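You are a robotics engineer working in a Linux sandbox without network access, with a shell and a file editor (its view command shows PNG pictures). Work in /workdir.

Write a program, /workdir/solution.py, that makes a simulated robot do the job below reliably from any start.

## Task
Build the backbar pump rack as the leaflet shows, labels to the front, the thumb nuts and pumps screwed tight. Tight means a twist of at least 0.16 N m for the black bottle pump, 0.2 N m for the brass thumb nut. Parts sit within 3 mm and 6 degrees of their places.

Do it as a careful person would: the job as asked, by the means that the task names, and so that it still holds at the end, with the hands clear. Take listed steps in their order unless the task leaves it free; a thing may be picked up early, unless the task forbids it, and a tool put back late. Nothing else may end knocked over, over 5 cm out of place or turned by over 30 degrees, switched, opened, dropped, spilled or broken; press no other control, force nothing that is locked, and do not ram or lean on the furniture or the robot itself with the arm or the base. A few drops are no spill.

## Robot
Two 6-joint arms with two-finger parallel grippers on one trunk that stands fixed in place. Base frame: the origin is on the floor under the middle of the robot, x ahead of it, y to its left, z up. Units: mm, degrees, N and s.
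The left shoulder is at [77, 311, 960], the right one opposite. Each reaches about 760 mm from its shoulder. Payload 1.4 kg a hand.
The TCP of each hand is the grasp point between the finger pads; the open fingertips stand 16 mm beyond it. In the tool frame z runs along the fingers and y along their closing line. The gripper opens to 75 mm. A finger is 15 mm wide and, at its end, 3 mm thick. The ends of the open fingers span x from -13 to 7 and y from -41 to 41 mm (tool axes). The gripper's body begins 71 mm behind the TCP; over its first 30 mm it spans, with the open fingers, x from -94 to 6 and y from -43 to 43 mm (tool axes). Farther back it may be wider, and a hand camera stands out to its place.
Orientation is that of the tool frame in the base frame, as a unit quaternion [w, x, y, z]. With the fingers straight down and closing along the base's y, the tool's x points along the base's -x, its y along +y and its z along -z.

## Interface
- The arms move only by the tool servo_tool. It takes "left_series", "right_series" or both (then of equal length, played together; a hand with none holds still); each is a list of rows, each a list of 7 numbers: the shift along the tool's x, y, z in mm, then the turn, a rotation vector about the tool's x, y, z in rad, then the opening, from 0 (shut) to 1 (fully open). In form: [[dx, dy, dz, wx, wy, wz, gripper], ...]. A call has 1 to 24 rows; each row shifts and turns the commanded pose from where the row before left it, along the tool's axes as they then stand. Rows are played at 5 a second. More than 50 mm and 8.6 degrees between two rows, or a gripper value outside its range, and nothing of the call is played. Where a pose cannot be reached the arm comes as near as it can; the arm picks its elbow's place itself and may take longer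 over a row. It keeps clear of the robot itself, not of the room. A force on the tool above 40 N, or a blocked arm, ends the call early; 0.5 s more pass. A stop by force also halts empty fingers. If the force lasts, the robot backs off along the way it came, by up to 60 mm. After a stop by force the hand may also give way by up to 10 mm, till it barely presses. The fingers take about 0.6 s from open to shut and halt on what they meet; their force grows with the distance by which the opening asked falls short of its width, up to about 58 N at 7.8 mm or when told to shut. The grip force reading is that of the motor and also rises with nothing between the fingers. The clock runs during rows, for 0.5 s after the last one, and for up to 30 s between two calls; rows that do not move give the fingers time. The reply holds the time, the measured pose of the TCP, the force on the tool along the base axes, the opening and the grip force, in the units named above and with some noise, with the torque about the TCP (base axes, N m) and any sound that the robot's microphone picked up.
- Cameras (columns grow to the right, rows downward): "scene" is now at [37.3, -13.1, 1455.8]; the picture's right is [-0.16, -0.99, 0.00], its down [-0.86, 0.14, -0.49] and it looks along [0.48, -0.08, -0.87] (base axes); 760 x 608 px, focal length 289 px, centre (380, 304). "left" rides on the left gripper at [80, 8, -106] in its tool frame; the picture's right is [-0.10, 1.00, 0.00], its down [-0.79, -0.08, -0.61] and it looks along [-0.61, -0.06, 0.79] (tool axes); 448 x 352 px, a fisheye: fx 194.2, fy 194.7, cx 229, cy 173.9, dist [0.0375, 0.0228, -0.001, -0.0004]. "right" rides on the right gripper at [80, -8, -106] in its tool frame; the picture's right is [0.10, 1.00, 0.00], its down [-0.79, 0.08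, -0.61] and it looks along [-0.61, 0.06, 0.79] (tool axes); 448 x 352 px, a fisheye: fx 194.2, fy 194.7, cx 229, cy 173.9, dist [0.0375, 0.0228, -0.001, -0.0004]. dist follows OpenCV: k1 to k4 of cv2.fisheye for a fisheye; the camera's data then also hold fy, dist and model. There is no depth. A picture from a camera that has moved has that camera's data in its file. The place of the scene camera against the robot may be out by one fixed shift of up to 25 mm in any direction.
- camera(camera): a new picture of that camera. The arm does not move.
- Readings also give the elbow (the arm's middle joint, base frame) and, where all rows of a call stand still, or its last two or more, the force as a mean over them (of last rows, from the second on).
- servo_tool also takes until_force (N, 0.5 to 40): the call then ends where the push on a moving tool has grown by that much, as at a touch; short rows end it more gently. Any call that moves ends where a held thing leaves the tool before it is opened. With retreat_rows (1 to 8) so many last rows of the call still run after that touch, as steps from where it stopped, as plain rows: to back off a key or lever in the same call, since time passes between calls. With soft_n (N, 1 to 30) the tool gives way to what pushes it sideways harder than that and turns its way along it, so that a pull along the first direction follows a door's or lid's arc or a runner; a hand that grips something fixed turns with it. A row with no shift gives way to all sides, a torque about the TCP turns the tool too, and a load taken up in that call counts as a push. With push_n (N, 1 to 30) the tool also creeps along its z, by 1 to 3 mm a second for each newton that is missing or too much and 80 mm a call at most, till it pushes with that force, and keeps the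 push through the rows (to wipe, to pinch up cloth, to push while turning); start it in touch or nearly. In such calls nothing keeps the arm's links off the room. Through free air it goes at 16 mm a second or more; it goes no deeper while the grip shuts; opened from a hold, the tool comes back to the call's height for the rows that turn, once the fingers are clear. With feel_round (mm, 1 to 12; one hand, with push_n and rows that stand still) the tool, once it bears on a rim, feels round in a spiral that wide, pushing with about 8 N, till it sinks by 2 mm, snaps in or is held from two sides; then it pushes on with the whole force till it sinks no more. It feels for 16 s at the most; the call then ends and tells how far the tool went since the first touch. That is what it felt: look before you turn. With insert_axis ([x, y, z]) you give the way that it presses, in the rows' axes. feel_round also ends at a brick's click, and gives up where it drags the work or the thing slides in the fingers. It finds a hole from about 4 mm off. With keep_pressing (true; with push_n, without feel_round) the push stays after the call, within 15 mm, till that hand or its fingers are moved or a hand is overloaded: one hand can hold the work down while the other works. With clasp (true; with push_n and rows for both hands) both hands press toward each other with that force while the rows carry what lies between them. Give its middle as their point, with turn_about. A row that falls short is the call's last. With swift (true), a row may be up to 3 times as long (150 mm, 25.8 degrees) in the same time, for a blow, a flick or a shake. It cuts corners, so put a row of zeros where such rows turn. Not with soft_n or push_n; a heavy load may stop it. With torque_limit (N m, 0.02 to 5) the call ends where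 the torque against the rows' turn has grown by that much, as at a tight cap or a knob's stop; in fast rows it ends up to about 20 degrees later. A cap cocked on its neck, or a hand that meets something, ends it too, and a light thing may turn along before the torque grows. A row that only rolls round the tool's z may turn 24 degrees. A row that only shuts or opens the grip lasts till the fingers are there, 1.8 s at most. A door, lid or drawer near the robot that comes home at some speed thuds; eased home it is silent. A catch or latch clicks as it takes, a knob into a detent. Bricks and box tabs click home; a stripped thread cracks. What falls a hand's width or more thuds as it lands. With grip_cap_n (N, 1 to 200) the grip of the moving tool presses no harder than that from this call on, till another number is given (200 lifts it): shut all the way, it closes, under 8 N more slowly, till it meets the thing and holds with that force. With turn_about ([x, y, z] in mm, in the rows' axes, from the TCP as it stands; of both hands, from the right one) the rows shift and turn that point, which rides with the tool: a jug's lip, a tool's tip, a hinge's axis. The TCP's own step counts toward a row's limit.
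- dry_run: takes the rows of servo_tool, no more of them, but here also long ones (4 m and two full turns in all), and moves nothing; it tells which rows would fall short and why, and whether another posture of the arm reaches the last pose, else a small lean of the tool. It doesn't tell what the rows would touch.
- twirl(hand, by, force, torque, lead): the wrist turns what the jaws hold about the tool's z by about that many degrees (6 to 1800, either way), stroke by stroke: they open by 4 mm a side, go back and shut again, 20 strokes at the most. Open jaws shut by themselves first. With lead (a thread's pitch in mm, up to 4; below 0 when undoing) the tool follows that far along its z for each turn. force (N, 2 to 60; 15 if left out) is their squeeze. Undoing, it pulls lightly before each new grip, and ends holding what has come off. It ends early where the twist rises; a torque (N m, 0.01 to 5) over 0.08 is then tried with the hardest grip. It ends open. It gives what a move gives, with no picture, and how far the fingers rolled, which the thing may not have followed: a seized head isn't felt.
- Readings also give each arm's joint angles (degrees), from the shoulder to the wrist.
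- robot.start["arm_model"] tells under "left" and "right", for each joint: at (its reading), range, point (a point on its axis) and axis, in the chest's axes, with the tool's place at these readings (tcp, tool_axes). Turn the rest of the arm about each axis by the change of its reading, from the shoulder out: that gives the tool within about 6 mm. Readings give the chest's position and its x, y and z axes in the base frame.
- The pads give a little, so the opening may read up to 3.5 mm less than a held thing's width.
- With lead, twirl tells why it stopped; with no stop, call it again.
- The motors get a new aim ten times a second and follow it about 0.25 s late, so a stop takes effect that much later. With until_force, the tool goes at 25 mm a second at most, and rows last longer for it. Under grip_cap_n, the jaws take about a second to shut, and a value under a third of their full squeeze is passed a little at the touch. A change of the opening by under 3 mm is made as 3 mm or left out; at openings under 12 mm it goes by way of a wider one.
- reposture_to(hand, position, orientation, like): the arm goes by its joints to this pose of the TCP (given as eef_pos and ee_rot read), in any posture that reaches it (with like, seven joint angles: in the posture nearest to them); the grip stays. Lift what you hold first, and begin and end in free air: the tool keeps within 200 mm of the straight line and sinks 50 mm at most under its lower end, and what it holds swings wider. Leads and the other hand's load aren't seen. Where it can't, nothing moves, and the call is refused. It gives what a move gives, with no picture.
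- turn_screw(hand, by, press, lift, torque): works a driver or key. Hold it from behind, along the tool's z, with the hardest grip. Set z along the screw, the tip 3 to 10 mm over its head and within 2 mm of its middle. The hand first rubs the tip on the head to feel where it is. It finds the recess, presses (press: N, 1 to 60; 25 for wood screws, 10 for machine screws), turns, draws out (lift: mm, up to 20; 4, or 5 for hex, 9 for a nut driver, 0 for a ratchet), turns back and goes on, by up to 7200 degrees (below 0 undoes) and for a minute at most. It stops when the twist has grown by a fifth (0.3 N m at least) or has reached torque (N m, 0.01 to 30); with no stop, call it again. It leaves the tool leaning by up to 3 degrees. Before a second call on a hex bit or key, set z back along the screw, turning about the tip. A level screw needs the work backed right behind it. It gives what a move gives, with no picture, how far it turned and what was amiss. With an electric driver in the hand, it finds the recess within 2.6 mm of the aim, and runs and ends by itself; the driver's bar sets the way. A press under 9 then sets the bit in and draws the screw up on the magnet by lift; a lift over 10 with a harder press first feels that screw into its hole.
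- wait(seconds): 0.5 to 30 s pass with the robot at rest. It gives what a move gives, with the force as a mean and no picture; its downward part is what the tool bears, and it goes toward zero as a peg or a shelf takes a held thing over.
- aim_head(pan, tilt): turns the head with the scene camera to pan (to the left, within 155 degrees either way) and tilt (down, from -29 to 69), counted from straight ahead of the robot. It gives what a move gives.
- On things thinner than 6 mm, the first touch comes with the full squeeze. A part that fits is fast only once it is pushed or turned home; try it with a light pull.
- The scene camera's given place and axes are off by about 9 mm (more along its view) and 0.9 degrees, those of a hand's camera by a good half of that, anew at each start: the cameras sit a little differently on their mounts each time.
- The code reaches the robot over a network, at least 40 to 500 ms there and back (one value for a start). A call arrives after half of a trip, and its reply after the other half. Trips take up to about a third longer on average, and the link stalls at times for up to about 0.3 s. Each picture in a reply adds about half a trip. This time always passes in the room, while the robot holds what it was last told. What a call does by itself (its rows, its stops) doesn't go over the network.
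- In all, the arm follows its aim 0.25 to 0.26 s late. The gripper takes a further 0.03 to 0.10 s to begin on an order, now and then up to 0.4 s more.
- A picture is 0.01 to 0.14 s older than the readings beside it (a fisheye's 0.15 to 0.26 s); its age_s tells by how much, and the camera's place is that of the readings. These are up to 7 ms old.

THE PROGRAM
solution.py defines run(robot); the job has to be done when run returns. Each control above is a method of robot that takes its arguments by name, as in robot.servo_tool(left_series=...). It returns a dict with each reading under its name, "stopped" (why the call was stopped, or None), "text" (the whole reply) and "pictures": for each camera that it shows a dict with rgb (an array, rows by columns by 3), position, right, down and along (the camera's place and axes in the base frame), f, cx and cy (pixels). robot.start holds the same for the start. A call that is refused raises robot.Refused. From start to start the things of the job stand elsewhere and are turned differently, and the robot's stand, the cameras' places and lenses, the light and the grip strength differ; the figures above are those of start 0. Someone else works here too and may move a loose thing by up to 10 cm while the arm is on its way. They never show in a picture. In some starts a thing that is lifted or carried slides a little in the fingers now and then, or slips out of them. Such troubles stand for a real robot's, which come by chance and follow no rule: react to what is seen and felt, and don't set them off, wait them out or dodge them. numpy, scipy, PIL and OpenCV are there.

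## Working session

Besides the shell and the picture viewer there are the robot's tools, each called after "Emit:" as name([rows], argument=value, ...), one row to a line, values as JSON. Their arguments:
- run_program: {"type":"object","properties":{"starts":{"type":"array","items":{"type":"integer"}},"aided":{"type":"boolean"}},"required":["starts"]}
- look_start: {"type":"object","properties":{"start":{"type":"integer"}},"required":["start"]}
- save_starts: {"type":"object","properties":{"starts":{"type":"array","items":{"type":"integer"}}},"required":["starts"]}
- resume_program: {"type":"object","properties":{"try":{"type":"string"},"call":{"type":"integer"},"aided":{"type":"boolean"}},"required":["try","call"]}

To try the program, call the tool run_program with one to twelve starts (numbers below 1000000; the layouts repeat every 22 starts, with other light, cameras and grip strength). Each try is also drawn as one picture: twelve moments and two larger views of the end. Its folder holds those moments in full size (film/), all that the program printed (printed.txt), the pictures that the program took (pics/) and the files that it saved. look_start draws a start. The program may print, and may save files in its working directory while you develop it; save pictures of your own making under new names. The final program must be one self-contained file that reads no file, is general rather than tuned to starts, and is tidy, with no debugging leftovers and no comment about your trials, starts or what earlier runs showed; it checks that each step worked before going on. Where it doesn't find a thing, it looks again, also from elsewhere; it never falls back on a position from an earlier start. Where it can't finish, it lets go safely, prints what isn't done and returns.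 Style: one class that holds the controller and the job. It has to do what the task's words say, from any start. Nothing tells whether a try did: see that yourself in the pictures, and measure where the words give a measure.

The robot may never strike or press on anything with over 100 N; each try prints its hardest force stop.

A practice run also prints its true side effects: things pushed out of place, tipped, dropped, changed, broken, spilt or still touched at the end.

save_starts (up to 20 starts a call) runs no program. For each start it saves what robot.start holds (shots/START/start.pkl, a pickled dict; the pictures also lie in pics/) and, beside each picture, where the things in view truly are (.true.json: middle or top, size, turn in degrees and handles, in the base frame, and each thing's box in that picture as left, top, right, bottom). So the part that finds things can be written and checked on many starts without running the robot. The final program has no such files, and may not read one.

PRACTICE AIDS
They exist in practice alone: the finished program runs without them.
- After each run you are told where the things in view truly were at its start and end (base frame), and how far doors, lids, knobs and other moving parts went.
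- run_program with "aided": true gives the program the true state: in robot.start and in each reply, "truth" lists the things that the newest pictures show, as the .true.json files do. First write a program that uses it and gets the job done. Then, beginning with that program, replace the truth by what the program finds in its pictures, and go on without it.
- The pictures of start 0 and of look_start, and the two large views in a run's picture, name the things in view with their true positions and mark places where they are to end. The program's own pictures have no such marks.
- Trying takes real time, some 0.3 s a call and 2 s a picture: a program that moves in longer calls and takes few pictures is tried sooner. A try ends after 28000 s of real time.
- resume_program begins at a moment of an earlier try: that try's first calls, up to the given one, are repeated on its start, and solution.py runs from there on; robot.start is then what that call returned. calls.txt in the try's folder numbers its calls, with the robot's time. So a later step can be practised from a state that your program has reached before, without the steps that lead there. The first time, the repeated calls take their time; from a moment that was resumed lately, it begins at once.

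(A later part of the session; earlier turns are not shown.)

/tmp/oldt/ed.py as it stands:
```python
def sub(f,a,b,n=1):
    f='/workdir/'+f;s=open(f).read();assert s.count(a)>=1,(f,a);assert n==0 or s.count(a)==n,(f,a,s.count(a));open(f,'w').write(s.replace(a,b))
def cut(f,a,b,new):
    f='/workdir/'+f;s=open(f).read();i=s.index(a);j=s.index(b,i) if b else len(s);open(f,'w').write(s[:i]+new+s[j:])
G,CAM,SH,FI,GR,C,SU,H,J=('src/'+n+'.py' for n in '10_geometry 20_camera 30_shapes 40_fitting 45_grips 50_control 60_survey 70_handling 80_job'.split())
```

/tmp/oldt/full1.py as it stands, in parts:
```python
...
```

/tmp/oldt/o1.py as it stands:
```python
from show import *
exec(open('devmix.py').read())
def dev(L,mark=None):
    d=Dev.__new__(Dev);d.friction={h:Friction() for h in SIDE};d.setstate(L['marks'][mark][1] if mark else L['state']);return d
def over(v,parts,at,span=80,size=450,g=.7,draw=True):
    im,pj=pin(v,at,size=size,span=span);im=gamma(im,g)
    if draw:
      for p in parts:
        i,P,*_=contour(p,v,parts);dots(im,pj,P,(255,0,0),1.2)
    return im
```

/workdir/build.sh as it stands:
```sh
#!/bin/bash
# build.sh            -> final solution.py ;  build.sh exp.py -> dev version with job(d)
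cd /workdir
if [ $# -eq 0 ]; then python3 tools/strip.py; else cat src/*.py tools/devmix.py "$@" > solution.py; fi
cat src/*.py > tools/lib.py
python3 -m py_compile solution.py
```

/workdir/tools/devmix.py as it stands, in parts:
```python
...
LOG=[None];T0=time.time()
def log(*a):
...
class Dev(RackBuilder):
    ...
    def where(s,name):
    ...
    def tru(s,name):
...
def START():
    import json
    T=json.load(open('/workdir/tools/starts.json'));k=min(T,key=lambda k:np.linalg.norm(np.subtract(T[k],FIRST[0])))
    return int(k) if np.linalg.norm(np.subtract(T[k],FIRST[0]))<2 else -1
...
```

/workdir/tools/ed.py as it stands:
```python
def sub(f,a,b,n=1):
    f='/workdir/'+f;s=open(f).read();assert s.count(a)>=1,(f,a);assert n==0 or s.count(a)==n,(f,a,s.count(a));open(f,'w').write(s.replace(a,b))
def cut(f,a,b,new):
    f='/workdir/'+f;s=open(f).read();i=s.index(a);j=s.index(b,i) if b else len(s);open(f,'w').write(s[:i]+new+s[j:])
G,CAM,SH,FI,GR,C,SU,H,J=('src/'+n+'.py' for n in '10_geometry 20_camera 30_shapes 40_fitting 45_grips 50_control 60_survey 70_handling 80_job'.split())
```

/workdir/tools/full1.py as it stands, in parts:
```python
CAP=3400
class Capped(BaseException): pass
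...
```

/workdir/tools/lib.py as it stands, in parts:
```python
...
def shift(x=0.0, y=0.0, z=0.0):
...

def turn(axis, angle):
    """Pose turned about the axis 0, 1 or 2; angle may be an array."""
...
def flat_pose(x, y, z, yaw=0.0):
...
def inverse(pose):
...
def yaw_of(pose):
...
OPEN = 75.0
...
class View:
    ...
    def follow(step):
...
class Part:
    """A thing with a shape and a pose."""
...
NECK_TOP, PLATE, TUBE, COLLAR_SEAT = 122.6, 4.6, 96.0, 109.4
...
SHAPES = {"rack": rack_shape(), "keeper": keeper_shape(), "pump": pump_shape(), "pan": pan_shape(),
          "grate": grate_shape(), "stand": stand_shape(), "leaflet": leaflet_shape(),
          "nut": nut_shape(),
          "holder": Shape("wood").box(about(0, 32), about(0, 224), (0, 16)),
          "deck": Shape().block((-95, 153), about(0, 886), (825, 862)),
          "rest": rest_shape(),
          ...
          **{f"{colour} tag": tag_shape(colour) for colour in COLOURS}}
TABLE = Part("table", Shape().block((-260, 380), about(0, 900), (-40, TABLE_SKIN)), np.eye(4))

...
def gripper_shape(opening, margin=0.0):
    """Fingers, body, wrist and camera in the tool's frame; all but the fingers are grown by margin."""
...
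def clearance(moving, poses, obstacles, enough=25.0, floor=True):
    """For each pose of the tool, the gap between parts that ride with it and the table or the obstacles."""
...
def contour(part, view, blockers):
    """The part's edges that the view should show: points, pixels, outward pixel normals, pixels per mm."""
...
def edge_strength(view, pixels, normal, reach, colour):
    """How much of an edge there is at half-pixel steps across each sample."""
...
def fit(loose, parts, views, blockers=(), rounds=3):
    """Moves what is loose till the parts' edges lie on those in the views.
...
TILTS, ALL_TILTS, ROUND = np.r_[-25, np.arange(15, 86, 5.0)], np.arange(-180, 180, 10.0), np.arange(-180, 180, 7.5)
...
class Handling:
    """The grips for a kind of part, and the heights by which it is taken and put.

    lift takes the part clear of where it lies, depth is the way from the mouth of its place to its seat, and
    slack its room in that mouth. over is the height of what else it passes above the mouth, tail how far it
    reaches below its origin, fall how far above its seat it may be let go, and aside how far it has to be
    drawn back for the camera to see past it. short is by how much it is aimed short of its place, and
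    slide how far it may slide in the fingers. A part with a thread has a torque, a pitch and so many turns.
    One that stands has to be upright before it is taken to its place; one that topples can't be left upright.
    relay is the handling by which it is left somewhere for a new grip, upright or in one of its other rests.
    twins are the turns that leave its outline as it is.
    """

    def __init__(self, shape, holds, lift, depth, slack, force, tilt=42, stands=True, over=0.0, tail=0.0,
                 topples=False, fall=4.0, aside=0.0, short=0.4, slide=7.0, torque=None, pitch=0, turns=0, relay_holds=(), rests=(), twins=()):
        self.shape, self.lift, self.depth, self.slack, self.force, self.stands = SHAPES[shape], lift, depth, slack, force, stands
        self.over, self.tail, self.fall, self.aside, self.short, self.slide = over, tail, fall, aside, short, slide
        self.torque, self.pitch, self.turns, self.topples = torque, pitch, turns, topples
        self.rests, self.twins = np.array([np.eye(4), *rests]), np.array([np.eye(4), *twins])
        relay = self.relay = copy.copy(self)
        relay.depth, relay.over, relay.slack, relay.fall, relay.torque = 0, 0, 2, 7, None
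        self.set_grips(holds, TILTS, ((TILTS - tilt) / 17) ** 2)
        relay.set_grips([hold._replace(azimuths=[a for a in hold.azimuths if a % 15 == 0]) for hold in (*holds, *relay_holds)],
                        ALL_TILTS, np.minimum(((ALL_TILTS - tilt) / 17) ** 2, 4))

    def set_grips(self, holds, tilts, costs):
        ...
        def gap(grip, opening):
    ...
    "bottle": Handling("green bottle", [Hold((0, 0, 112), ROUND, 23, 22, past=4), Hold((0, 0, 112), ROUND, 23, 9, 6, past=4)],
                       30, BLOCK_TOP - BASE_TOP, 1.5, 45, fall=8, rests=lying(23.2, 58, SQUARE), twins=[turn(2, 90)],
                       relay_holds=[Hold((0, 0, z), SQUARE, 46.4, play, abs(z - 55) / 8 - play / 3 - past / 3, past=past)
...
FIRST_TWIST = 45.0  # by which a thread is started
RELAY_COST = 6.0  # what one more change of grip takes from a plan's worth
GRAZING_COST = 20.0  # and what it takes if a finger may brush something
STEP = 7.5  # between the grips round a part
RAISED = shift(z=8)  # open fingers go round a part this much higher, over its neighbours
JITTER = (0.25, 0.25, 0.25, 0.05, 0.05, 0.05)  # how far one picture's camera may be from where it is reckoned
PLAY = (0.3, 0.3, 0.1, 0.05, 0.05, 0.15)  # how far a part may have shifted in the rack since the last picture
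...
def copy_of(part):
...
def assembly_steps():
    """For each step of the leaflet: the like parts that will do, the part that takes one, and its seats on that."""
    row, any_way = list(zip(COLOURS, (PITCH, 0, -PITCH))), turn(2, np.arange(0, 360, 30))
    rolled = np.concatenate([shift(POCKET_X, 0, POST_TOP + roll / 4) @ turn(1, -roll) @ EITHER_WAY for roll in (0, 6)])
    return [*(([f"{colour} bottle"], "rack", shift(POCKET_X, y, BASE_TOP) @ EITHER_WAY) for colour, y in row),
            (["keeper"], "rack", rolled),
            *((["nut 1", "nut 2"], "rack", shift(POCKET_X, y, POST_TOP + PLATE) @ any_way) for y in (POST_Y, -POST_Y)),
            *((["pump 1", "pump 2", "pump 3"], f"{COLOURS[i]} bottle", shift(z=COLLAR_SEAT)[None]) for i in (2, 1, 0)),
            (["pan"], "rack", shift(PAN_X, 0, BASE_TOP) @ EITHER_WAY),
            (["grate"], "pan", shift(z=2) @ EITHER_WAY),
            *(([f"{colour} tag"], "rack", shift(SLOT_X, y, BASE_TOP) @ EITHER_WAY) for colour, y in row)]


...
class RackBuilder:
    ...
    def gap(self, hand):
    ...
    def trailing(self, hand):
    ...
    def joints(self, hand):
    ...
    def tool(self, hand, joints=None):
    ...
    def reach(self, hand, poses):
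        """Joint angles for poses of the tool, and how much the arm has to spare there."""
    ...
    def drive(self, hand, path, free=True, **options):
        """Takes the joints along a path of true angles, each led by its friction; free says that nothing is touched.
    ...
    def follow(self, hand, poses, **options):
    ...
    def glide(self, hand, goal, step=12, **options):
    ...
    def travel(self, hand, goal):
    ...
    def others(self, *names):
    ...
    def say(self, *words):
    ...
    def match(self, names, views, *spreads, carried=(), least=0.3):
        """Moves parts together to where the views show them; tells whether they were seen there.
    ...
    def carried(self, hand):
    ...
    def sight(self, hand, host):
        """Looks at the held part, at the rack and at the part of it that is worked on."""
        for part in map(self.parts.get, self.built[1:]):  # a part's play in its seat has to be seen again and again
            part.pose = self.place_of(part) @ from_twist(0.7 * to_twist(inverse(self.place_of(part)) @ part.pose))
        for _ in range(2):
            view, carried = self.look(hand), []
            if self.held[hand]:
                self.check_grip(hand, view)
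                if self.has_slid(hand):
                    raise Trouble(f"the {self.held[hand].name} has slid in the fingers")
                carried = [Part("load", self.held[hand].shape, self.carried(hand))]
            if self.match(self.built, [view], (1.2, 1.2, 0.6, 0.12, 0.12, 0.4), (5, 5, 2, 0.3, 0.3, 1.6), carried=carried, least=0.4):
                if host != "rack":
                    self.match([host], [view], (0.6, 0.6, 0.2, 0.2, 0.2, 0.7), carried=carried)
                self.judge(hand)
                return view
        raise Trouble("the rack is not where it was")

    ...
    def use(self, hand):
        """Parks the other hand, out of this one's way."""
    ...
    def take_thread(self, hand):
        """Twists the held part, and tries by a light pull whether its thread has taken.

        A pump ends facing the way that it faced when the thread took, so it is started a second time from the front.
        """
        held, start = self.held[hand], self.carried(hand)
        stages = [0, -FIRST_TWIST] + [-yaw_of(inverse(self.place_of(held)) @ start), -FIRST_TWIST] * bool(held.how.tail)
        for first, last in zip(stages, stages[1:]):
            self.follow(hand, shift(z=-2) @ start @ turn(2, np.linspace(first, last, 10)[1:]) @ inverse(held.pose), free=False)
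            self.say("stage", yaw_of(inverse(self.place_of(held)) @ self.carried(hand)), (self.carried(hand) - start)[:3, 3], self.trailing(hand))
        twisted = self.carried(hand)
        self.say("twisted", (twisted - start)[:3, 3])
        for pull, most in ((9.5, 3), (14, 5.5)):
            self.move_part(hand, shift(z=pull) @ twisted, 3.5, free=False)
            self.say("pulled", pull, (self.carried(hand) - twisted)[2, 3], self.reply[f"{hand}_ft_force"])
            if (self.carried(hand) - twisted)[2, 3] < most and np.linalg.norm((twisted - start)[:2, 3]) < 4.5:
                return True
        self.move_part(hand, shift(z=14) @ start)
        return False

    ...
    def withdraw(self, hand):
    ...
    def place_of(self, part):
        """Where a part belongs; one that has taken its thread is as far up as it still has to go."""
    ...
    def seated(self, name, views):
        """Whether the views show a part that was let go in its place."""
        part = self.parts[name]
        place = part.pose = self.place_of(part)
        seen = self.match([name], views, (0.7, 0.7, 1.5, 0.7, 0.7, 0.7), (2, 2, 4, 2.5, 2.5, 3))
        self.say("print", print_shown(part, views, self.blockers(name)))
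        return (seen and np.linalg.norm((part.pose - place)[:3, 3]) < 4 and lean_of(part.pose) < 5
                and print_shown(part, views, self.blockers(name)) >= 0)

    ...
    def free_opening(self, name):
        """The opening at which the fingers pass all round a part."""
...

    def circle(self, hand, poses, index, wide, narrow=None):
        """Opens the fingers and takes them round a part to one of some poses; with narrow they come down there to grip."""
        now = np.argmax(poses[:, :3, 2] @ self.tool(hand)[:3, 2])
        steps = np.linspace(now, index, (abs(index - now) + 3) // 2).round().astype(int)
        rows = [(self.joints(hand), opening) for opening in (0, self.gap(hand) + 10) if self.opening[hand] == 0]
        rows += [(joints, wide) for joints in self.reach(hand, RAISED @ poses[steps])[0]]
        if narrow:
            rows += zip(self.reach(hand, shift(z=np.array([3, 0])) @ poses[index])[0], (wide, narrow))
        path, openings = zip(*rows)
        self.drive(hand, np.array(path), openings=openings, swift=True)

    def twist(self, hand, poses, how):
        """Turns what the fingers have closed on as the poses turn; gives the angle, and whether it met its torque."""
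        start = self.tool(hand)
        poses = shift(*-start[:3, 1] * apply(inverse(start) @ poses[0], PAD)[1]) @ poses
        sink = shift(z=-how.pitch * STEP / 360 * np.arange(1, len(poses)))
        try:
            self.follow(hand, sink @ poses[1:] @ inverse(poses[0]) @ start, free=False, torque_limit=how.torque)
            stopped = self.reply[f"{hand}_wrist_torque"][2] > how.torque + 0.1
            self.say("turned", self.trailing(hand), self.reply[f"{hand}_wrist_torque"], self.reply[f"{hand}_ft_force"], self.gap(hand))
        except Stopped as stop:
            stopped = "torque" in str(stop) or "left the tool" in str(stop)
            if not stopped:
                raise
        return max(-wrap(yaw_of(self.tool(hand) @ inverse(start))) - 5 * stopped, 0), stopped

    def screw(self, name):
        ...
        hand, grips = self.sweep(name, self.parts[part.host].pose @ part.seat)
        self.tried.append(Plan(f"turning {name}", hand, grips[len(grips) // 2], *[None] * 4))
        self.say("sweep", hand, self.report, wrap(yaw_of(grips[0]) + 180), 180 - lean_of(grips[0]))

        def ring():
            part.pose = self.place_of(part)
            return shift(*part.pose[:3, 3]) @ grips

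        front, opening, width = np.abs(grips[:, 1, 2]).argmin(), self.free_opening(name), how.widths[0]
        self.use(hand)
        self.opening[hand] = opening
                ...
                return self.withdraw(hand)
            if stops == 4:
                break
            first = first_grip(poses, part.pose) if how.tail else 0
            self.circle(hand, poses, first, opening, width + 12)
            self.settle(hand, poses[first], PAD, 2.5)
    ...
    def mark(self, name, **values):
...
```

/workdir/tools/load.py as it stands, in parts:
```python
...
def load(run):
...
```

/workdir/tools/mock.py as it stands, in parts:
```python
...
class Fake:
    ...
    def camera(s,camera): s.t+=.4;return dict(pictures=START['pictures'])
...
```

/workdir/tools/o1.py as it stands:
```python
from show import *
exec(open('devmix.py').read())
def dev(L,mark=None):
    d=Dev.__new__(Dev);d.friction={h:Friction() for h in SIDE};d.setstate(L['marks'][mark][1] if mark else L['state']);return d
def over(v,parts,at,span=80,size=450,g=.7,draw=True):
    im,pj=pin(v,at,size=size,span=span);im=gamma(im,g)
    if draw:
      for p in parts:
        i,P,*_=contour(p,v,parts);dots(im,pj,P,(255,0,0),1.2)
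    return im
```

```bash
cd /workdir; mkdir -p old/ctx_0800 && cp src/*.py old/ctx_0800/; ls -la src; cat tools/devmix.py | head -80; cat tools/strip.py
```

```text
total 160
drwxr-xr-x  2 agent agent  4096 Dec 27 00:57 .
drwxr-xr-x 11 agent agent  4096 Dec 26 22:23 ..
-rw-r--r--  1 agent agent  7279 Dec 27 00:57 10_geometry.py
-rw-r--r--  1 agent agent  8229 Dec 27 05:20 20_camera.py
-rw-r--r--  1 agent agent 12862 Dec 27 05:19 30_shapes.py
-rw-r--r--  1 agent agent 12232 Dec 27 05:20 40_fitting.py
-rw-r--r--  1 agent agent  8012 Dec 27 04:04 42_fallen.py
-rw-r--r--  1 agent agent 10392 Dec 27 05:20 45_grips.py
-rw-r--r--  1 agent agent 21332 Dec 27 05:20 50_control.py
-rw-r--r--  1 agent agent  6710 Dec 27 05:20 60_survey.py
-rw-r--r--  1 agent agent 27923 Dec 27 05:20 70_handling.py
-rw-r--r--  1 agent agent  6921 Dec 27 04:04 72_relays.py
-rw-r--r--  1 agent agent  7496 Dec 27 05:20 75_recovery.py
-rw-r--r--  1 agent agent  6671 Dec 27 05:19 80_job.py


import pickle, time, traceback, os, glob
np.set_printoptions(precision=2, suppress=True, linewidth=170)
class Spy:
    """dev only: records every call"""
    def __init__(s, robot):
        s.r=robot; s.start=robot.start; s.Refused=robot.Refused; s.n=0; s.calls=[]; s.truth=robot.start.get('truth'); s.t=0
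    def __getattr__(s, name):
        def f(**kw):
            r=getattr(s.r,name)(**kw); s.n+=1
            if r.get('truth'): s.truth=r['truth']
            s.t=r.get('time_s',s.t)
            s.calls.append((s.n,name,kw,{k:v for k,v in r.items() if k not in('pictures','text','truth')}))
            extra=[l[:200] for l in r['text'].split('\n') if name!='camera' and l.strip() and not l.startswith(('time_s','left_','right_','chest','head pan')) and 'joints allow' not in l]
            if r.get('stopped') or extra: log('   [call',s.n,'stopped:',r.get('stopped'),extra,']')
            return r
        return f
LOG=[None];T0=time.time()
def log(*a):
    if LOG[0] is None: LOG[0]=open('log.txt','w')
    print(*[x.round(2) if isinstance(x,np.ndarray) else round(float(x),2) if isinstance(x,(float,np.floating)) else x for x in a],file=LOG[0],flush=True)
def slim(v):
    return {k:(cv2.imencode('.png',x)[1] if k=='rgb' else copy.deepcopy(x)) for k,x in v.__dict__.items()}
def fat(d):
    v=View.__new__(View);v.__dict__.update(d);v.rgb=cv2.imdecode(d['rgb'],1);return v
class Dev(RackBuilder):
    def __init__(s, robot):
        s.views=[]; s.marks={}; s.drives=[]; s.live=[]; spy=Spy(robot)
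        if 'left' not in (spy.start.get('pictures') or {}) or 'right' not in spy.start['pictures']:
            old=pickle.load(open('/workdir/shots/0/start.pkl','rb'));spy.start={**old,**spy.start,'pictures':old['pictures']}
        super().__init__(spy)
    def look(s, *a, **k):
        v=super().look(*a, **k); s.note(v); return v
    def note(s,v):
        v.call=s.robot.n; v.truth=s.robot.truth; s.views.append(slim(v)); s.live.append(v) if not s.parts else None
    def note_drive(s,hand,path,run,side,free):
        s.drives.append((s.robot.n,hand,s.read_joints(hand),s.trailing(hand),run,side,free,s.friction[hand].edges.copy(),np.array(path),s.joints(hand),s.held[hand] and s.held[hand].name))
    def say(s,*w): log('%d %.0f'%(s.robot.n,s.robot.t),*w)
    def mark(s,name,/,**k):
        s.marks[name]=(s.robot.n,s.getstate(),k);log('MARK',name,'call',s.robot.n)
    def restore(s,run,name):
        L=pickle.load(open(f'/workdir/runs/{run}/log.pkl','rb'));n,S,k=L['marks'][name];s.setstate(S);s.robot.n=n;return k
    def true(s,name):
        return [t for t in s.robot.truth if name in t['name']]
    PEEK=False
    def truly(s,name):
        if not (s.robot.truth and s.PEEK): return ''
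        h=next((h for h in SIDE if s.held[h]),None) or max(SIDE,key=lambda h:np.abs(s.joints(h)-PARKED).max())
        s.look(h);return s.tru(name)
    MID={'nut':(0,0,6.3),'pump':(-5.6,0,-27),'bottle':(0,0,61.3),'keeper':(0,0,2.3),'pan':(0,0,7.8),'grate':(0,0,12.3),'tag':(0,0,18),'rack':(0,0,61)}
    def pick(s,name,pose):
        w=name.split();key={'nut':'thumb nut','pump':'bottle pump','keeper':'keeper','rack':'pump rack','pan':'drip pan'}.get(w[0],w[0]);kind=w[-1]
        T=[t for t in s.true(key) if kind.isdigit() or kind in t['name']]
        at=apply(inverse(s.base['left']),pose[:3,3])
        return min(T,key=lambda t:np.linalg.norm(t['centre']-at)) if T else None
    def where(s,name):
        h=next((h for h in SIDE if s.held[h] and s.held[h].name==name),None)
        return s.carried(h) if h else s.parts[name].pose
    def tru(s,name):
        if not s.robot.truth: return ''
        t=s.pick(name,s.where(name));return t and '<%d %d %d y%d t%d>'%(*t['centre'],t['yaw'],t['tilt'])
    def judge(s,hand):
        """true minus estimated place of the held part against the rack"""
        if not (s.robot.truth and s.held[hand]): return
        n=s.held[hand].name;t=s.pick(n,s.carried(hand));r=s.pick('rack',s.parts['rack'].pose)
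        if not(t and r): return
        R=flat_pose(*(r['centre']-61*Z),r['yaw']+90);e=inverse(s.parts['rack'].pose)@s.carried(hand)
        log('   ERR',n,(apply(inverse(R),t['centre'])-apply(e,s.MID[kind_of(n)])).round(1),'tilt',t['tilt'],round(lean_of(e),1),'az',round(wrap(yaw_of(s.tool(hand))+180)),'rack',r['centre'],r['yaw'])
    def inspect(s,name,views):
        ok=super().inspect(name,views);p=s.parts[name].pose
        log('INSPECT',name,ok,'at',apply(p,s.MID[kind_of(name)]).round(),'base',apply(inverse(s.base['left'])@p,s.MID[kind_of(name)]).round(),'lean',round(lean_of(p)),s.robot.truth and s.tru(name))
        return ok
    def save(s):
        pickle.dump(dict(views=[slim(v) for v in s.live]+s.views[len(s.live):],drives=s.drives,calls=s.robot.calls,state=s.getstate(),marks=s.marks),open('log.pkl','wb'))
    def getstate(s):
        st={k:x for k,x in s.__dict__.items() if k not in('robot','reply','views','live','drives','marks','parts','held','trials','first') and not callable(x)}
        st['tried']=[tuple(p) for p in s.tried]
        st['friction']={h:f.__dict__ for h,f in s.friction.items()}
        enc=lambda p:p and {**p.__dict__,'how':None,'shape':next(k for k,x in SHAPES.items() if x is p.shape)}
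"""src/*.py -> final solution.py without the development hooks"""
import ast,glob,re,sys
s=''.join(open(f).read() for f in sorted(glob.glob('/workdir/src/*.py')))
HOOKS={'say','mark','judge','note_drive'}
lines=s.split('\n');kill=set()
for node in ast.walk(ast.parse(s)):
    hook=isinstance(node,ast.FunctionDef) and node.name in HOOKS
    hook|=isinstance(node,ast.Expr) and isinstance(node.value,ast.Call) and getattr(node.value.func,'attr','') in HOOKS
    hook|=isinstance(node,ast.Assign) and getattr(node.targets[0],'attr','')=='report'
    if hook: kill|=set(range(node.lineno-1,node.end_lineno))
s='\n'.join(l for i,l in enumerate(lines) if i not in kill)
for a,b in (('self.first = ',''),('self.trials = ',''),('error = self.hover','self.hover')):
    assert s.count(a)==1,a;s=s.replace(a,b)
s=re.sub(r'\n{3,}(?=    )','\n\n',s);s=re.sub(r'\n{4,}','\n\n\n',s)
s=re.sub(r'(?<!\n)\n{1,2}(?=# -----)','\n\n\n',s)
s=s.rstrip('\n')+'\n'
assert not re.search(r'self\.(say|mark|judge|tru|report|note_drive)\b',s)
ast.parse(s);open(sys.argv[1] if len(sys.argv)>1 else '/workdir/solution.py','w').write(s)
```

```bash
cd /workdir; cat > /tmp/e1.py <<'EOF'
import sys; sys.path.insert(0,'/workdir/tools')
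from ed import *
# 1. pumps are rocked on
cut(H,'''        """Twists the held part, and tries by a light pull whether its thread has taken.

        A pump ends''','        twisted = self.carried(hand)\n','''        """Twists the held part, and tries by a light pull whether its thread has taken.

        A pump ends facing the way that it faced when the thread took, so it is first rocked on about that way.
        """
        held = self.held[hand]
        if held.how.tail:
            facing = self.carried(hand) @ turn(2, -yaw_of(inverse(self.place_of(held)) @ self.carried(hand)))
            self.follow(hand, shift(z=-np.linspace(2, 6, 8)) @ facing @ turn(2, np.tile([3, 0, -3, 0], 2)) @ inverse(held.pose), free=False)
            self.say("rocked", yaw_of(inverse(self.place_of(held)) @ self.carried(hand)), (self.carried(hand) - facing)[:3, 3], self.trailing(hand))
        start = self.carried(hand)
        self.follow(hand, shift(z=-2) @ start @ turn(2, np.linspace(0, -FIRST_TWIST, 10)[1:]) @ inverse(held.pose), free=False)
''')
sub(GR,'shift(z=COLLAR_SEAT)[None]','flat_pose(0, 0, COLLAR_SEAT, -SHORTFALL)[None]')
sub(GR,'RELAY_COST = 6.0','SHORTFALL = 2.0  # by which a tight pump stays short of where its thread took\nRELAY_COST = 6.0')
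# 2. nozzle
cut(H,'    def circle(self','    def twist(self','''    def circle(self, hand, poses, openings, index, narrow=None):
        """Opens the fingers and takes them round a part to one of some poses; with narrow they come down there to grip."""
        now = np.argmax(poses[:, :3, 2] @ self.tool(hand)[:3, 2])
        steps = np.r_[np.linspace(now, index, (abs(index - now) + 3) // 2).round().astype(int), index]
        way = self.reach(hand, RAISED @ poses[steps])[0]
        rows = [(self.joints(hand), 0), (self.joints(hand), self.gap(hand) + 10), (way[0], self.gap(hand) + 10)] * (self.opening[hand] == 0)
        rows += zip(way, openings[steps])
        if narrow:
            rows += zip(self.reach(hand, shift(z=np.array([3, 0])) @ poses[index])[0], (openings[index], narrow))
        path, openings = zip(*rows)
        self.drive(hand, np.array(path), openings=openings, swift=True)

    def nozzle_scores(self, part, view):
        """How well a view shows a pump's nozzle at each of the turns from where it is reckoned."""
        trial, blockers, scores = copy_of(part), self.blockers(part.name), np.zeros(len(NOZZLE_TURNS))
        fit([([trial], shift(*trial.pose[:3, 3]), (0.5, 0.5, 0.7, 0, 0, 0))], [trial], [view], blockers)
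        for i, pose in enumerate(trial.pose @ turn(2, NOZZLE_TURNS)):
            pixels, normal = contour(Part(part.name, NOZZLE, pose), view, blockers)[2:4]
            if len(pixels):
                place, strength = edge_strength(view, pixels, normal, 3, "black")
                scores[i] = np.sum((strength * np.exp(-0.5 * (place / 0.9) ** 2)).max(1) - 0.2)
        return scores

    def follow_nozzle(self, part, view):
        reckoned = part.pose = self.place_of(part)
        self.match([part.name], [view], (0.5, 0.5, 0.7, 0, 0, 5))
        part.to_go += yaw_of(inverse(reckoned) @ part.pose)

''')
cut(H,'        front, opening, width = ','            if stops == 4:','''        front, width = np.abs(grips[:, 1, 2]).argmin(), how.widths[0]
        aside = max(np.clip([front + 5, front - 5], 0, len(grips) - 1), key=lambda index: abs(index - front))
        room = clearance([Part("gripper", gripper_shape(OPEN, 3), np.eye(4))], RAISED @ ring(), self.others(name))
        openings = np.where((ndimage.minimum_filter1d(room, 7) > 2.5) & bool(how.tail), OPEN, self.free_opening(name))
        self.use(hand)
        self.opening[hand] = openings[front]
        self.travel(hand, RAISED @ ring()[front] @ shift(z=-32))
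        self.glide(hand, RAISED @ ring()[front], 5)
        stops = misses = 0
        for count in range(int(2 * how.turns * 360 / STEP / (len(grips) - 1)) + 10):
            if how.tail and (stops or misses):
                scores = NOZZLE_ODDS
                for index in (aside, front):
                    self.circle(hand, ring(), openings, index)
                    view = self.sight(hand, part.host)
                    scores = scores + self.nozzle_scores(Part(name, part.shape, self.place_of(part)), view)
                self.say("nozzle", part.to_go, NOZZLE_TURNS[scores.argmax()], scores.max(), scores[len(scores) // 2], self.tru(name))
                part.to_go += NOZZLE_TURNS[scores.argmax()]
                self.follow_nozzle(part, view)
            elif stops or misses or count % 3 == 0 or how.tail and part.to_go < 200:
                if count:
                    self.circle(hand, ring(), openings, front)
                view = self.sight(hand, part.host)
                if how.tail:
                    self.follow_nozzle(part, view)
            poses = ring()
            if stops >= 2 and part.to_go < (450 if not how.tail else 25 if stops > 2 else SHORTFALL + 3.5):
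                self.mark(f"{name} tight", hand=hand, grips=grips)
                return self.withdraw(hand)
''')
sub(H,'self.circle(hand, poses, first, opening, width + 12)','self.circle(hand, poses, openings, first, width + 12)')
sub(SH,'TABLE = Part(','''NOZZLE = copy.copy(SHAPES["pump"])
NOZZLE.samples = NOZZLE.samples[(NOZZLE.samples[:, 0] < -12.5) & (NOZZLE.samples[:, 2] > 34)]
TABLE = Part(''')
sub(GR,'JITTER = ','''# Turns of a nozzle from where it is reckoned, and their odds: a passing finger pushes it back rather than on.
NOZZLE_TURNS = np.arange(-180, 180, 4.0)
NOZZLE_ODDS = np.exp(-(NOZZLE_TURNS / 10) ** 2) - np.maximum(NOZZLE_TURNS / 50, -NOZZLE_TURNS / 15).clip(0, 4)
JITTER = ''')
EOF
python3 /tmp/e1.py; grep -n "^OPEN" src/*; for r in 040_start50 040_start55; do echo == $r; grep -E "=== STEP|DONE|TROUBLE|touched|plan " runs/$r/log.txt | awk '/STEP 4/,/STEP 6/' | cut -c1-130 | awk '{ if ($3=="touched") { if ($4%4==0) print } else print }'; done
```

```text
src/10_geometry.py:111:OPEN = 75.0
== 040_start50
=== STEP 4 ['nut 1', 'nut 2']
171 348 plan nut 1 left [ 2.73  7.81 25.35 25.35] -82.52 50.0 25.5
197 405 touched 0 [-1.1  0. ] 0.22 [-1.13 -0.01 -1.55] [-0.13  1.16  0.03 -0.39 -0.14  0.02]
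DONE 648 nut 1 [ 0.    0.    0.1   0.   -0.   36.07] <566 189 859 y-38 t0> <524 66 801 y-90 t0>
=== STEP 5 ['nut 1', 'nut 2']
299 648 plan nut 2 right [-1.08  7.54 10.95 17.25] -14.98 25.0 25.5
306 666 TROUBLE the nut 2 is not where it was
352 757 plan nut 2 right [ 7.22  8.87 68.52 70.93] -72.71 40.0 25.5
376 804 touched 0 [-1.1  0. ] 0.17 [-2.01  0.65 -1.15] [ 0.06  1.31 -0.49  0.2   0.06 -0.05]
402 845 touched 4 [-1.1  1. ] 0.41 [-1.34  1.   -0.85] [-0.09  0.94 -0.18 -0.07 -0.09 -0.05]
427 885 touched 8 [0.2 0. ] 0.39 [-0.68  0.41 -1.43] [-0.19  0.88 -0.24 -0.09 -0.1  -0.07]
453 925 touched 12 [-2.4  1. ] 0.08 [-2.94  1.31 -0.74] [-0.04  0.93 -0.27 -0.1  -0.11 -0.03]
482 973 touched 16 [1.5 0. ] 0.25 [ 1.28  0.02 -0.19] [-0.07  1.15 -0.41  0.06 -0.01  0.  ]
506 1012 touched 20 [1.5 1. ] 0.12 [ 1.52  1.07 -1.22] [-0.07  1.18 -0.7   0.39 -0.28  0.  ]
526 1043 touched 24 [-1.1  2. ] 0.12 [-1.74  2.37 -0.82] [-0.1   1.28 -0.6   0.17 -0.25  0.02]
544 1074 TROUBLE the nut 2 doesn't go in
601 1189 plan nut 2 right [ 6.73  8.87 59.84 65.19] 46.06 40.0 25.5
626 1238 touched 0 [-1.1  0. ] 0.17 [-1.99  0.18 -4.34] [-0.07  0.95 -0.47  0.23 -0.32  0.14]
DONE 1444 nut 2 [-0.    0.    0.09  0.   -0.   33.55] <564 -59 859 y106 t0> <522 64 801 y-91 t0>
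=== STEP 6 ['pump 1', 'pump 2', 'pump 3']
== 040_start55
=== STEP 4 ['nut 1', 'nut 2']
207 461 plan nut 1 left [ 5.26  8.53 42.02 42.02] -105.0 45.0 25.5
234 523 touched 0 [-1.1  0. ] 0.37 [-2.06  0.02 -4.16] [-0.01  1.02  0.11 -0.69  0.08 -0.32]
269 594 touched 4 [-1.1  1. ] 0.32 [-0.94  0.52 -1.5 ] [-0.03  1.09  0.05 -0.52  0.05 -0.13]
294 641 touched 8 [0.2 0. ] 0.38 [ 0.24  0.56 -0.96] [-0.    1.19 -0.34 -0.09  0.04 -0.12]
328 707 touched 12 [-2.4  1. ] 0.47 [-1.64  1.48 -1.95] [-0.01  1.07 -0.38 -0.22  0.1  -0.21]
DONE 1025 nut 1 [ 0.    0.    0.19  0.    0.   68.44] <565 139 859 y156 t0> <523 16 801 y-89 t0>
=== STEP 5 ['nut 1', 'nut 2']
457 1025 plan nut 2 right [ 7.75  8.63 78.3  81.59] 37.5 40.0 25.5
481 1080 touched 0 [-1.1  0. ] 0.54 [-1.61  0.72 -0.03] [-0.08  1.17 -0.23 -0.12 -0.1   0.11]
508 1130 touched 4 [-1.1  1. ] 0.53 [-1.52  1.08  0.9 ] [ 0.04  1.08 -0.33  0.23  0.   -0.01]
531 1172 touched 8 [0.2 0. ] 0.23 [-0.73  0.02 -0.86] [ 0.08  0.87 -0.21  0.12 -0.02 -0.01]
566 1242 touched 12 [-2.4  1. ] 0.66 [-2.51  1.34 -0.79] [-0.03  1.25 -1.01  0.58 -0.07  0.03]
594 1298 touched 16 [1.5 0. ] 0.43 [ 1.37  0.52 -0.65] [ 0.09  1.22 -0.92  0.71 -0.05 -0.11]
616 1340 touched 20 [1.5 1. ] 0.31 [ 1.57  1.   -0.13] [ 0.06  1.39 -1.18  0.84 -0.06 -0.06]
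645 1397 touched 24 [-1.1  2. ] 0.43 [-0.93  1.99 -0.83] [ 0.06  1.26 -0.98  0.75 -0.17 -0.06]
656 1418 TROUBLE the nut 2 doesn't go in
665 1434 touched 0 [-1.1  0. ] 0.19 [-1.18  0.06 -0.47] [ 0.08  1.48 -1.08  0.73 -0.14  0.  ]
DONE 1762 nut 2 [ 0.    0.    0.21  0.    0.   76.6 ] <564 -108 859 y-135 t0> <522 15 801 y-90 t0>
=== STEP 6 ['pump 1', 'pump 2', 'pump 3']
```

```bash
cd /workdir; awk '/STEP 11/,0' runs/040_start50/log.txt | grep -E "=== STEP|DONE|TROUBLE|plan |in hand|ERR|INSPECT|colour|closed" | cut -c1-150 | head -70; echo; grep -h "in hand .* tag" runs/040_start*/log.txt | awk '{print $7}' | sort -n | awk '{a[NR]=$1} END{print NR, a[int(NR*.05)],a[int(NR*.1)],a[int(NR*.25)],a[int(NR*.5)],a[int(NR*.9)]}'
```

```text
=== STEP 11 ['purple tag']
1125 2325 plan purple tag left [ 7.02  9.87 44.25 46.54] 0.19 30.0 50.0
1142 2366 closed 49.4 21.4
1144 2368 in hand purple tag 0.32 [-0.01 -0.01  0.98 -0.09 -0.02 -0.18] 49.4
1144 2368 in hand purple tag 0.47 [ -0.03  -0.01  -0.55  -0.27 -15.44  -0.2 ] 49.4
1144 2368 colour 0.8
1146 2372 in hand purple tag 0.35 [-0.02  0.07  0.38 -0.03  0.02 -0.06] 49.4
1146 2372 in hand purple tag 0.48 [-1.06 -0.28  1.79 -0.75 16.95  1.65] 49.4
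1146 2372 colour 0.78
1146 2372 TROUBLE the purple tag has slid in the fingers
1149 2376 in hand purple tag 0.35 [ 0.   -0.01  0.45 -0.2   0.01 -0.14] 49.4
1149 2376 in hand purple tag 0.41 [-0.18  0.12  0.54 -1.69 -3.32 -0.61] 49.4
1149 2376 colour 0.73
INSPECT purple tag True at [-123.  -34.   17.] base [396.  28. 756.] lean 90 <400 31 758 y-91 t90>
1205 2489 plan purple tag left [-4.71  5.05 54.7  65.35] -0.41 70.0 50.0
1218 2525 closed 49.0 21.4
1220 2528 in hand purple tag 0.58 [-0.01 -0.38  0.31  0.03 -1.37 -0.19] 49.0
1220 2528 colour 0.83
1222 2535 in hand purple tag 0.53 [-0.05 -0.14  0.71 -0.05 -1.94 -0.25] 49.0
1222 2535 colour 0.99
INSPECT purple tag True at [-172.  371.    4.] base [350. 433. 744.] lean 86 <351 435 742 y-149 t90>
1234 2556 plan purple tag left [ 1.81  9.75 67.47 71.56] 121.36 50.0 50.0
1243 2574 closed 49.2 21.5
1245 2576 in hand purple tag 0.75 [-0.02 -0.29 -0.84 -0.12  0.53 -0.2 ] 49.2
1245 2576 colour 0.98
1248 2588 in hand purple tag 0.43 [ 0.   -0.16 -0.11 -0.12  0.05  0.22] 49.2
1248 2588 colour 0.84
   ERR purple tag [3.  0.1 1.3] tilt 5 0.7 az 1 rack [522.0, 64.0, 801.0] -91.0
1251 2592 in hand purple tag 0.48 [ 0.04 -0.16 -0.28 -0.03 -0.41  0.31] 49.2
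1251 2592 colour 0.81
   ERR purple tag [4.  0.  1.4] tilt 3 0.6 az 1 rack [522.0, 64.0, 801.0] -91.0
DONE 2605 purple tag [ 0.02 -0.22 -1.12  0.1   0.06  0.01] <457 137 766 y89 t0> <522 64 801 y-91 t0>
=== STEP 12 ['orange tag']
1260 2605 plan orange tag right [ 6.31 10.   34.66 37.21] -0.46 30.0 50.0
1275 2643 closed 49.2 21.5
1277 2645 in hand orange tag 0.35 [-0.08 -0.24  0.52 -0.15  2.15  0.12] 49.2
1277 2645 in hand orange tag 0.42 [  3.74  -0.27  -5.11  -0.45 -19.52  -0.02] 49.2
1277 2645 colour 0.83
1279 2648 in hand orange tag 0.28 [-0.11 -0.12  0.74 -0.07  3.31  0.24] 49.2
1279 2648 in hand orange tag 0.56 [ 0.5  -0.21  0.67 -0.5   7.58  0.67] 49.2
1279 2648 colour 0.82
   ERR orange tag [-2.4  0.7  1.2] tilt 13 5.5 az 0 rack [522.0, 64.0, 801.0] -91.0
1282 2652 in hand orange tag 0.52 [-0.05 -0.07 -2.11 -0.04  4.74  0.05] 49.2
1282 2652 colour 0.82
1282 2652 TROUBLE the orange tag has slid in the fingers
1286 2658 in hand orange tag 0.51 [-0.02 -0.14 -0.2  -0.09  0.57  0.18] 49.2
1286 2658 colour 0.87
INSPECT orange tag True at [-121. -102.   29.] base [398. -40. 767.] lean 163 <404 -40 763 y-91 t8>
1341 2769 plan orange tag right [ 3.66 10.   48.53 61.22] 0.45 160.0 50.0
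1357 2811 closed 49.4 23.1
1359 2813 in hand orange tag 0.61 [ 0.19 -0.09 -2.   -0.08 -4.2   0.28] 49.4
1359 2813 colour 0.7
1361 2817 in hand orange tag 0.76 [ 0.17 -0.08 -2.05 -0.05 -4.    0.44] 49.4
1361 2817 colour 0.92
INSPECT orange tag True at [-123. -322.    2.] base [ 393. -260.  741.] lean 90 <401 -257 742 y-96 t90>
1374 2839 plan orange tag right [-4.12  8.08 19.64 24.39] -5.49 90.0 50.0
1387 2873 closed 49.2 21.8
1389 2875 in hand orange tag 0.61 [ 0.17 -0.09 -1.92 -0.   -0.09 -0.06] 49.2
1389 2875 colour 0.91
1391 2880 in hand orange tag 0.47 [ 0.26 -0.49 -2.37 -0.13  0.31 -1.07] 49.2
1391 2880 colour 0.96
INSPECT orange tag True at [-173. -351.    2.] base [ 343. -289.  742.] lean 90 <350 -286 742 y1 t90>
1405 2906 plan orange tag right [-4.99  8.08 19.64 24.39] -89.36 50.0 50.0
1417 2929 closed 49.2 22.6
1419 2931 in hand orange tag 0.65 [ 0.04 -0.26 -0.96 -0.13  0.42 -0.73] 49.2
1419 2931 colour 0.49
1422 2939 in hand orange tag 0.51 [-0.03  0.1  -2.46  0.21  0.14 -0.25] 49.2
1422 2939 colour 0.8
   ERR orange tag [3.7 0.5 1.3] tilt 8 0.7 az 1 rack [522.0, 64.0, 801.0] -91.0
1425 2942 in hand orange tag 0.49 [ 0.    0.03 -2.58  0.2  -0.31 -0.1 ] 49.2

142 0.35 0.46 0.53 0.65 0.78
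```

```bash
cd /workdir; ./build.sh tools/full1.py; cd tools; cat > z7.py <<'EOF'
from o1 import *
import re
LOG[0]=open('/dev/null','w')
for run in sorted(glob.glob('/workdir/runs/040_start*')):
    L=pickle.load(open(run+'/log.pkl','rb'));txt=open(run+'/log.txt').read();V={v['call']:v for v in L['views']};seen={}
    for c,col,sh,tw in re.findall(r'\n(\d+) \d+ in hand (\w+) tag ([\d.]+) \[(.*?)\]',txt): seen.setdefault((int(c),col),[]).append((float(sh),float(tw.split()[4])))
    row=[]
    for (c,col),f in seen.items():
        t=[t for t in V[c]['truth'] if 'tag' in t['name'] and col in t['name']]
        row.append('%s%s t%s'%(col[0],'/'.join('%.2f(%.0f)'%x for x in f),t and int(t[0]['tilt'])))
    print(run[-2:],' '.join(r for r in row if '/' in r or not r.endswith(('t0','t1','t2'))))
EOF
OMP_NUM_THREADS=1 python3 z7.py
```

```text
42 
43 
44 
46 
48 
50 p0.32(-0)/0.47(-15) t1 p0.35(0)/0.48(17) t17 p0.35(0)/0.41(-3) t16 p0.58(-1) t90 p0.53(-2) t92 p0.75(1) t90 p0.43(0) t5 p0.48(-0) t3 o0.35(2)/0.42(-20) t15 o0.28(3)/0.56(8) t13 o0.52(5) t8 o0.51(1) t3 o0.61(-4) t11 o0.76(-4) t15 o0.61(-0) t90 o0.47(0) t98 o0.65(0) t90 o0.51(0) t8 o0.49(-0) t8 o0.49(-0) t9 o0.50(0) t8 o0.46(0) t9 o0.46(-0) t9 o0.48(0) t9 o0.31(1)/0.73(9) t8 g0.31(1)/0.45(3) t1
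52 
53 p0.65(3) t3
55 
58 
60 p0.42(2)/0.53(3) t1
62 
```

```bash
cd /workdir; cat > /tmp/e2.py <<'EOF'
import sys; sys.path.insert(0,'/workdir/tools')
from ed import *
sub(H,'self.blockers(name)) >= 0)','self.blockers(name)) > -0.04)')
sub(H,'''            if self.match(self.built, [view], (1.2''','''            if sum(len(contour(self.parts[name], view, self.blockers() + carried)[0]) for name in self.built) < 65:
                self.say("poor view")
                return view  # too little of the rack shows to locate it by
            if self.match(self.built, [view], (1.2''')
sub(GR,'short=0.4, slide=7.0, torque=None,','short=0.4, slide=7.0, hiding=90, torque=None,')
sub(GR,'self.set_grips(holds, TILTS, ((TILTS - tilt) / 17) ** 2)','self.set_grips(holds, TILTS, ((TILTS - tilt) / 17) ** 2 + 4 * (TILTS > hiding))')
sub(GR,'''slide how far it may slide in the fingers. A part with a thread has a torque, a pitch and so many turns.
''','''slide how far it may slide in the fingers. With the tool tilted by more than hiding, the part hides the
    rack from the camera. A part with a thread has a torque, a pitch and so many turns.
''')
sub(GR,'1.5, 45, fall=8, rests','1.5, 45, fall=8, hiding=57, rests')
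EOF
python3 /tmp/e2.py; ./build.sh tools/full1.py; cd tools; cat > z8.py <<'EOF'
# how many samples of the rack are visible in the sights of run 040, by step
from o1 import *
import re
LOG[0]=open('/dev/null','w')
for run in sorted(glob.glob('/workdir/runs/040_start*'))[int(sys.argv[1])::2]:
    L=pickle.load(open(run+'/log.pkl','rb'));txt=open(run+'/log.txt').read();row=[]
    for blk in re.split(r'(?==== STEP)',txt)[1:]:
        k=int(blk.split()[2]);r=[float(n)/max(float(s),.01) for s,n in re.findall(r'\d+ \d+ match rack 1 \[\s*([\d.]+).*?\] ([\d.]+)',blk)]
        n=[float(n) for n in re.findall(r'\d+ \d+ match rack 1 \[.*?\] ([\d.]+)',blk,re.S)]
        row.append('%d:%d'%(k,min(n)) if n else '')
    print(run[-2:],*row)
EOF
(OMP_NUM_THREADS=1 python3 z8.py 0 & OMP_NUM_THREADS=1 python3 z8.py 1; wait); time (OMP_NUM_THREADS=1 python3 mock.py 0.03 TROUBLE 0 | tail -30 & OMP_NUM_THREADS=1 python3 mock.py 0.03 TROUBLE 3 | tail -8; wait)
```

```text
42 0:210 1:197 2:96 3:169 4:227 5:229 6:278 7:441 8:403 9:148 10:321 11:422 12:346 13:489
44 0:201 1:179 2:293 3:105 4:120 5:223 6:191 7:165 8:377 9:203 10:325 11:406 12:362 13:447
48 0:151 1:229 2:96 3:78 4:265 5:192 6:257 7:346 8:330 9:106 10:233 11:431 12:294 13:536
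52 0:238 1:218 2:116 3:124 4:369 5:166 6:299 7:183 8:338 9:210 10:323 11:457 12:370 13:474
55 0:12 1:273 2:212 3:135 4:240 5:232 6:238 7:299 8:414 9:180 10:345 11:441 12:324 13:500
60 0:151 1:244 2:91 3:145 4:422 5:379 6:284 7:385 8:360 9:185 10:279 11:354 12:301 13:474
43 0:281 1:193 2:182 3:145 4:103 5:274 6:220 7:393 8:414 9:177 10:267 11:420 12:298 13:370
46 0:10 1:195 2:194 3:133 4:122 5:181 6:237 7:140 8:285 9:183 10:305 11:419 12:354 13:517
50 0:294 1:218 2:184 3:184 4:307 5:213 6:277 7:227 8:307 9:184 10:292 11:318 12:338 13:454
53 0:245 1:133 2:191 3:131 4:86 5:270 6:169 7:242 8:320 9:164 10:236 11:387 12:305 13:363
58 0:236 1:152 2:147 3:117 4:289 5:262 6:285 7:239 8:279 9:164 10:322 11:360 12:349 13:468
62 0:0 1:113 2:203 3:164 4:132 5:454 6:401 7:367 8:248 9:202 10:297 11:512 12:338 13:408
509 1266 TROUBLE the fingers missed the pump 3
built pump 3 1544 624
built pan 1604 645
built grate 1648 664
built purple tag 1695 682
built orange tag 1741 700
built green tag 1793 720
The rack is built.
built purple bottle 57 26
built orange bottle 105 45
built green bottle 195 83
built keeper 246 103
built nut 1 571 254
built nut 2 848 367
built pump 1 1059 453
built pump 2 1270 551
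built pump 3 1458 639
built pan 1511 659
built grate 1554 677
built purple tag 1602 696
703 1632 TROUBLE the orange tag is not where it was
built orange tag 1763 746
built green tag 1810 764
The rack is built.
real	1m1.950s
user	1m37.990s
sys	0m1.894s
```

```bash
cd /workdir; sed -i 's/^CAP=3400/CAP=2900/' tools/full1.py; ./build.sh tools/full1.py; python3 tools/strip.py /tmp/final_try.py; python3 -m pyflakes /tmp/final_try.py 2>&1 | head
```

```text
python3.13: No module named pyflakes
```

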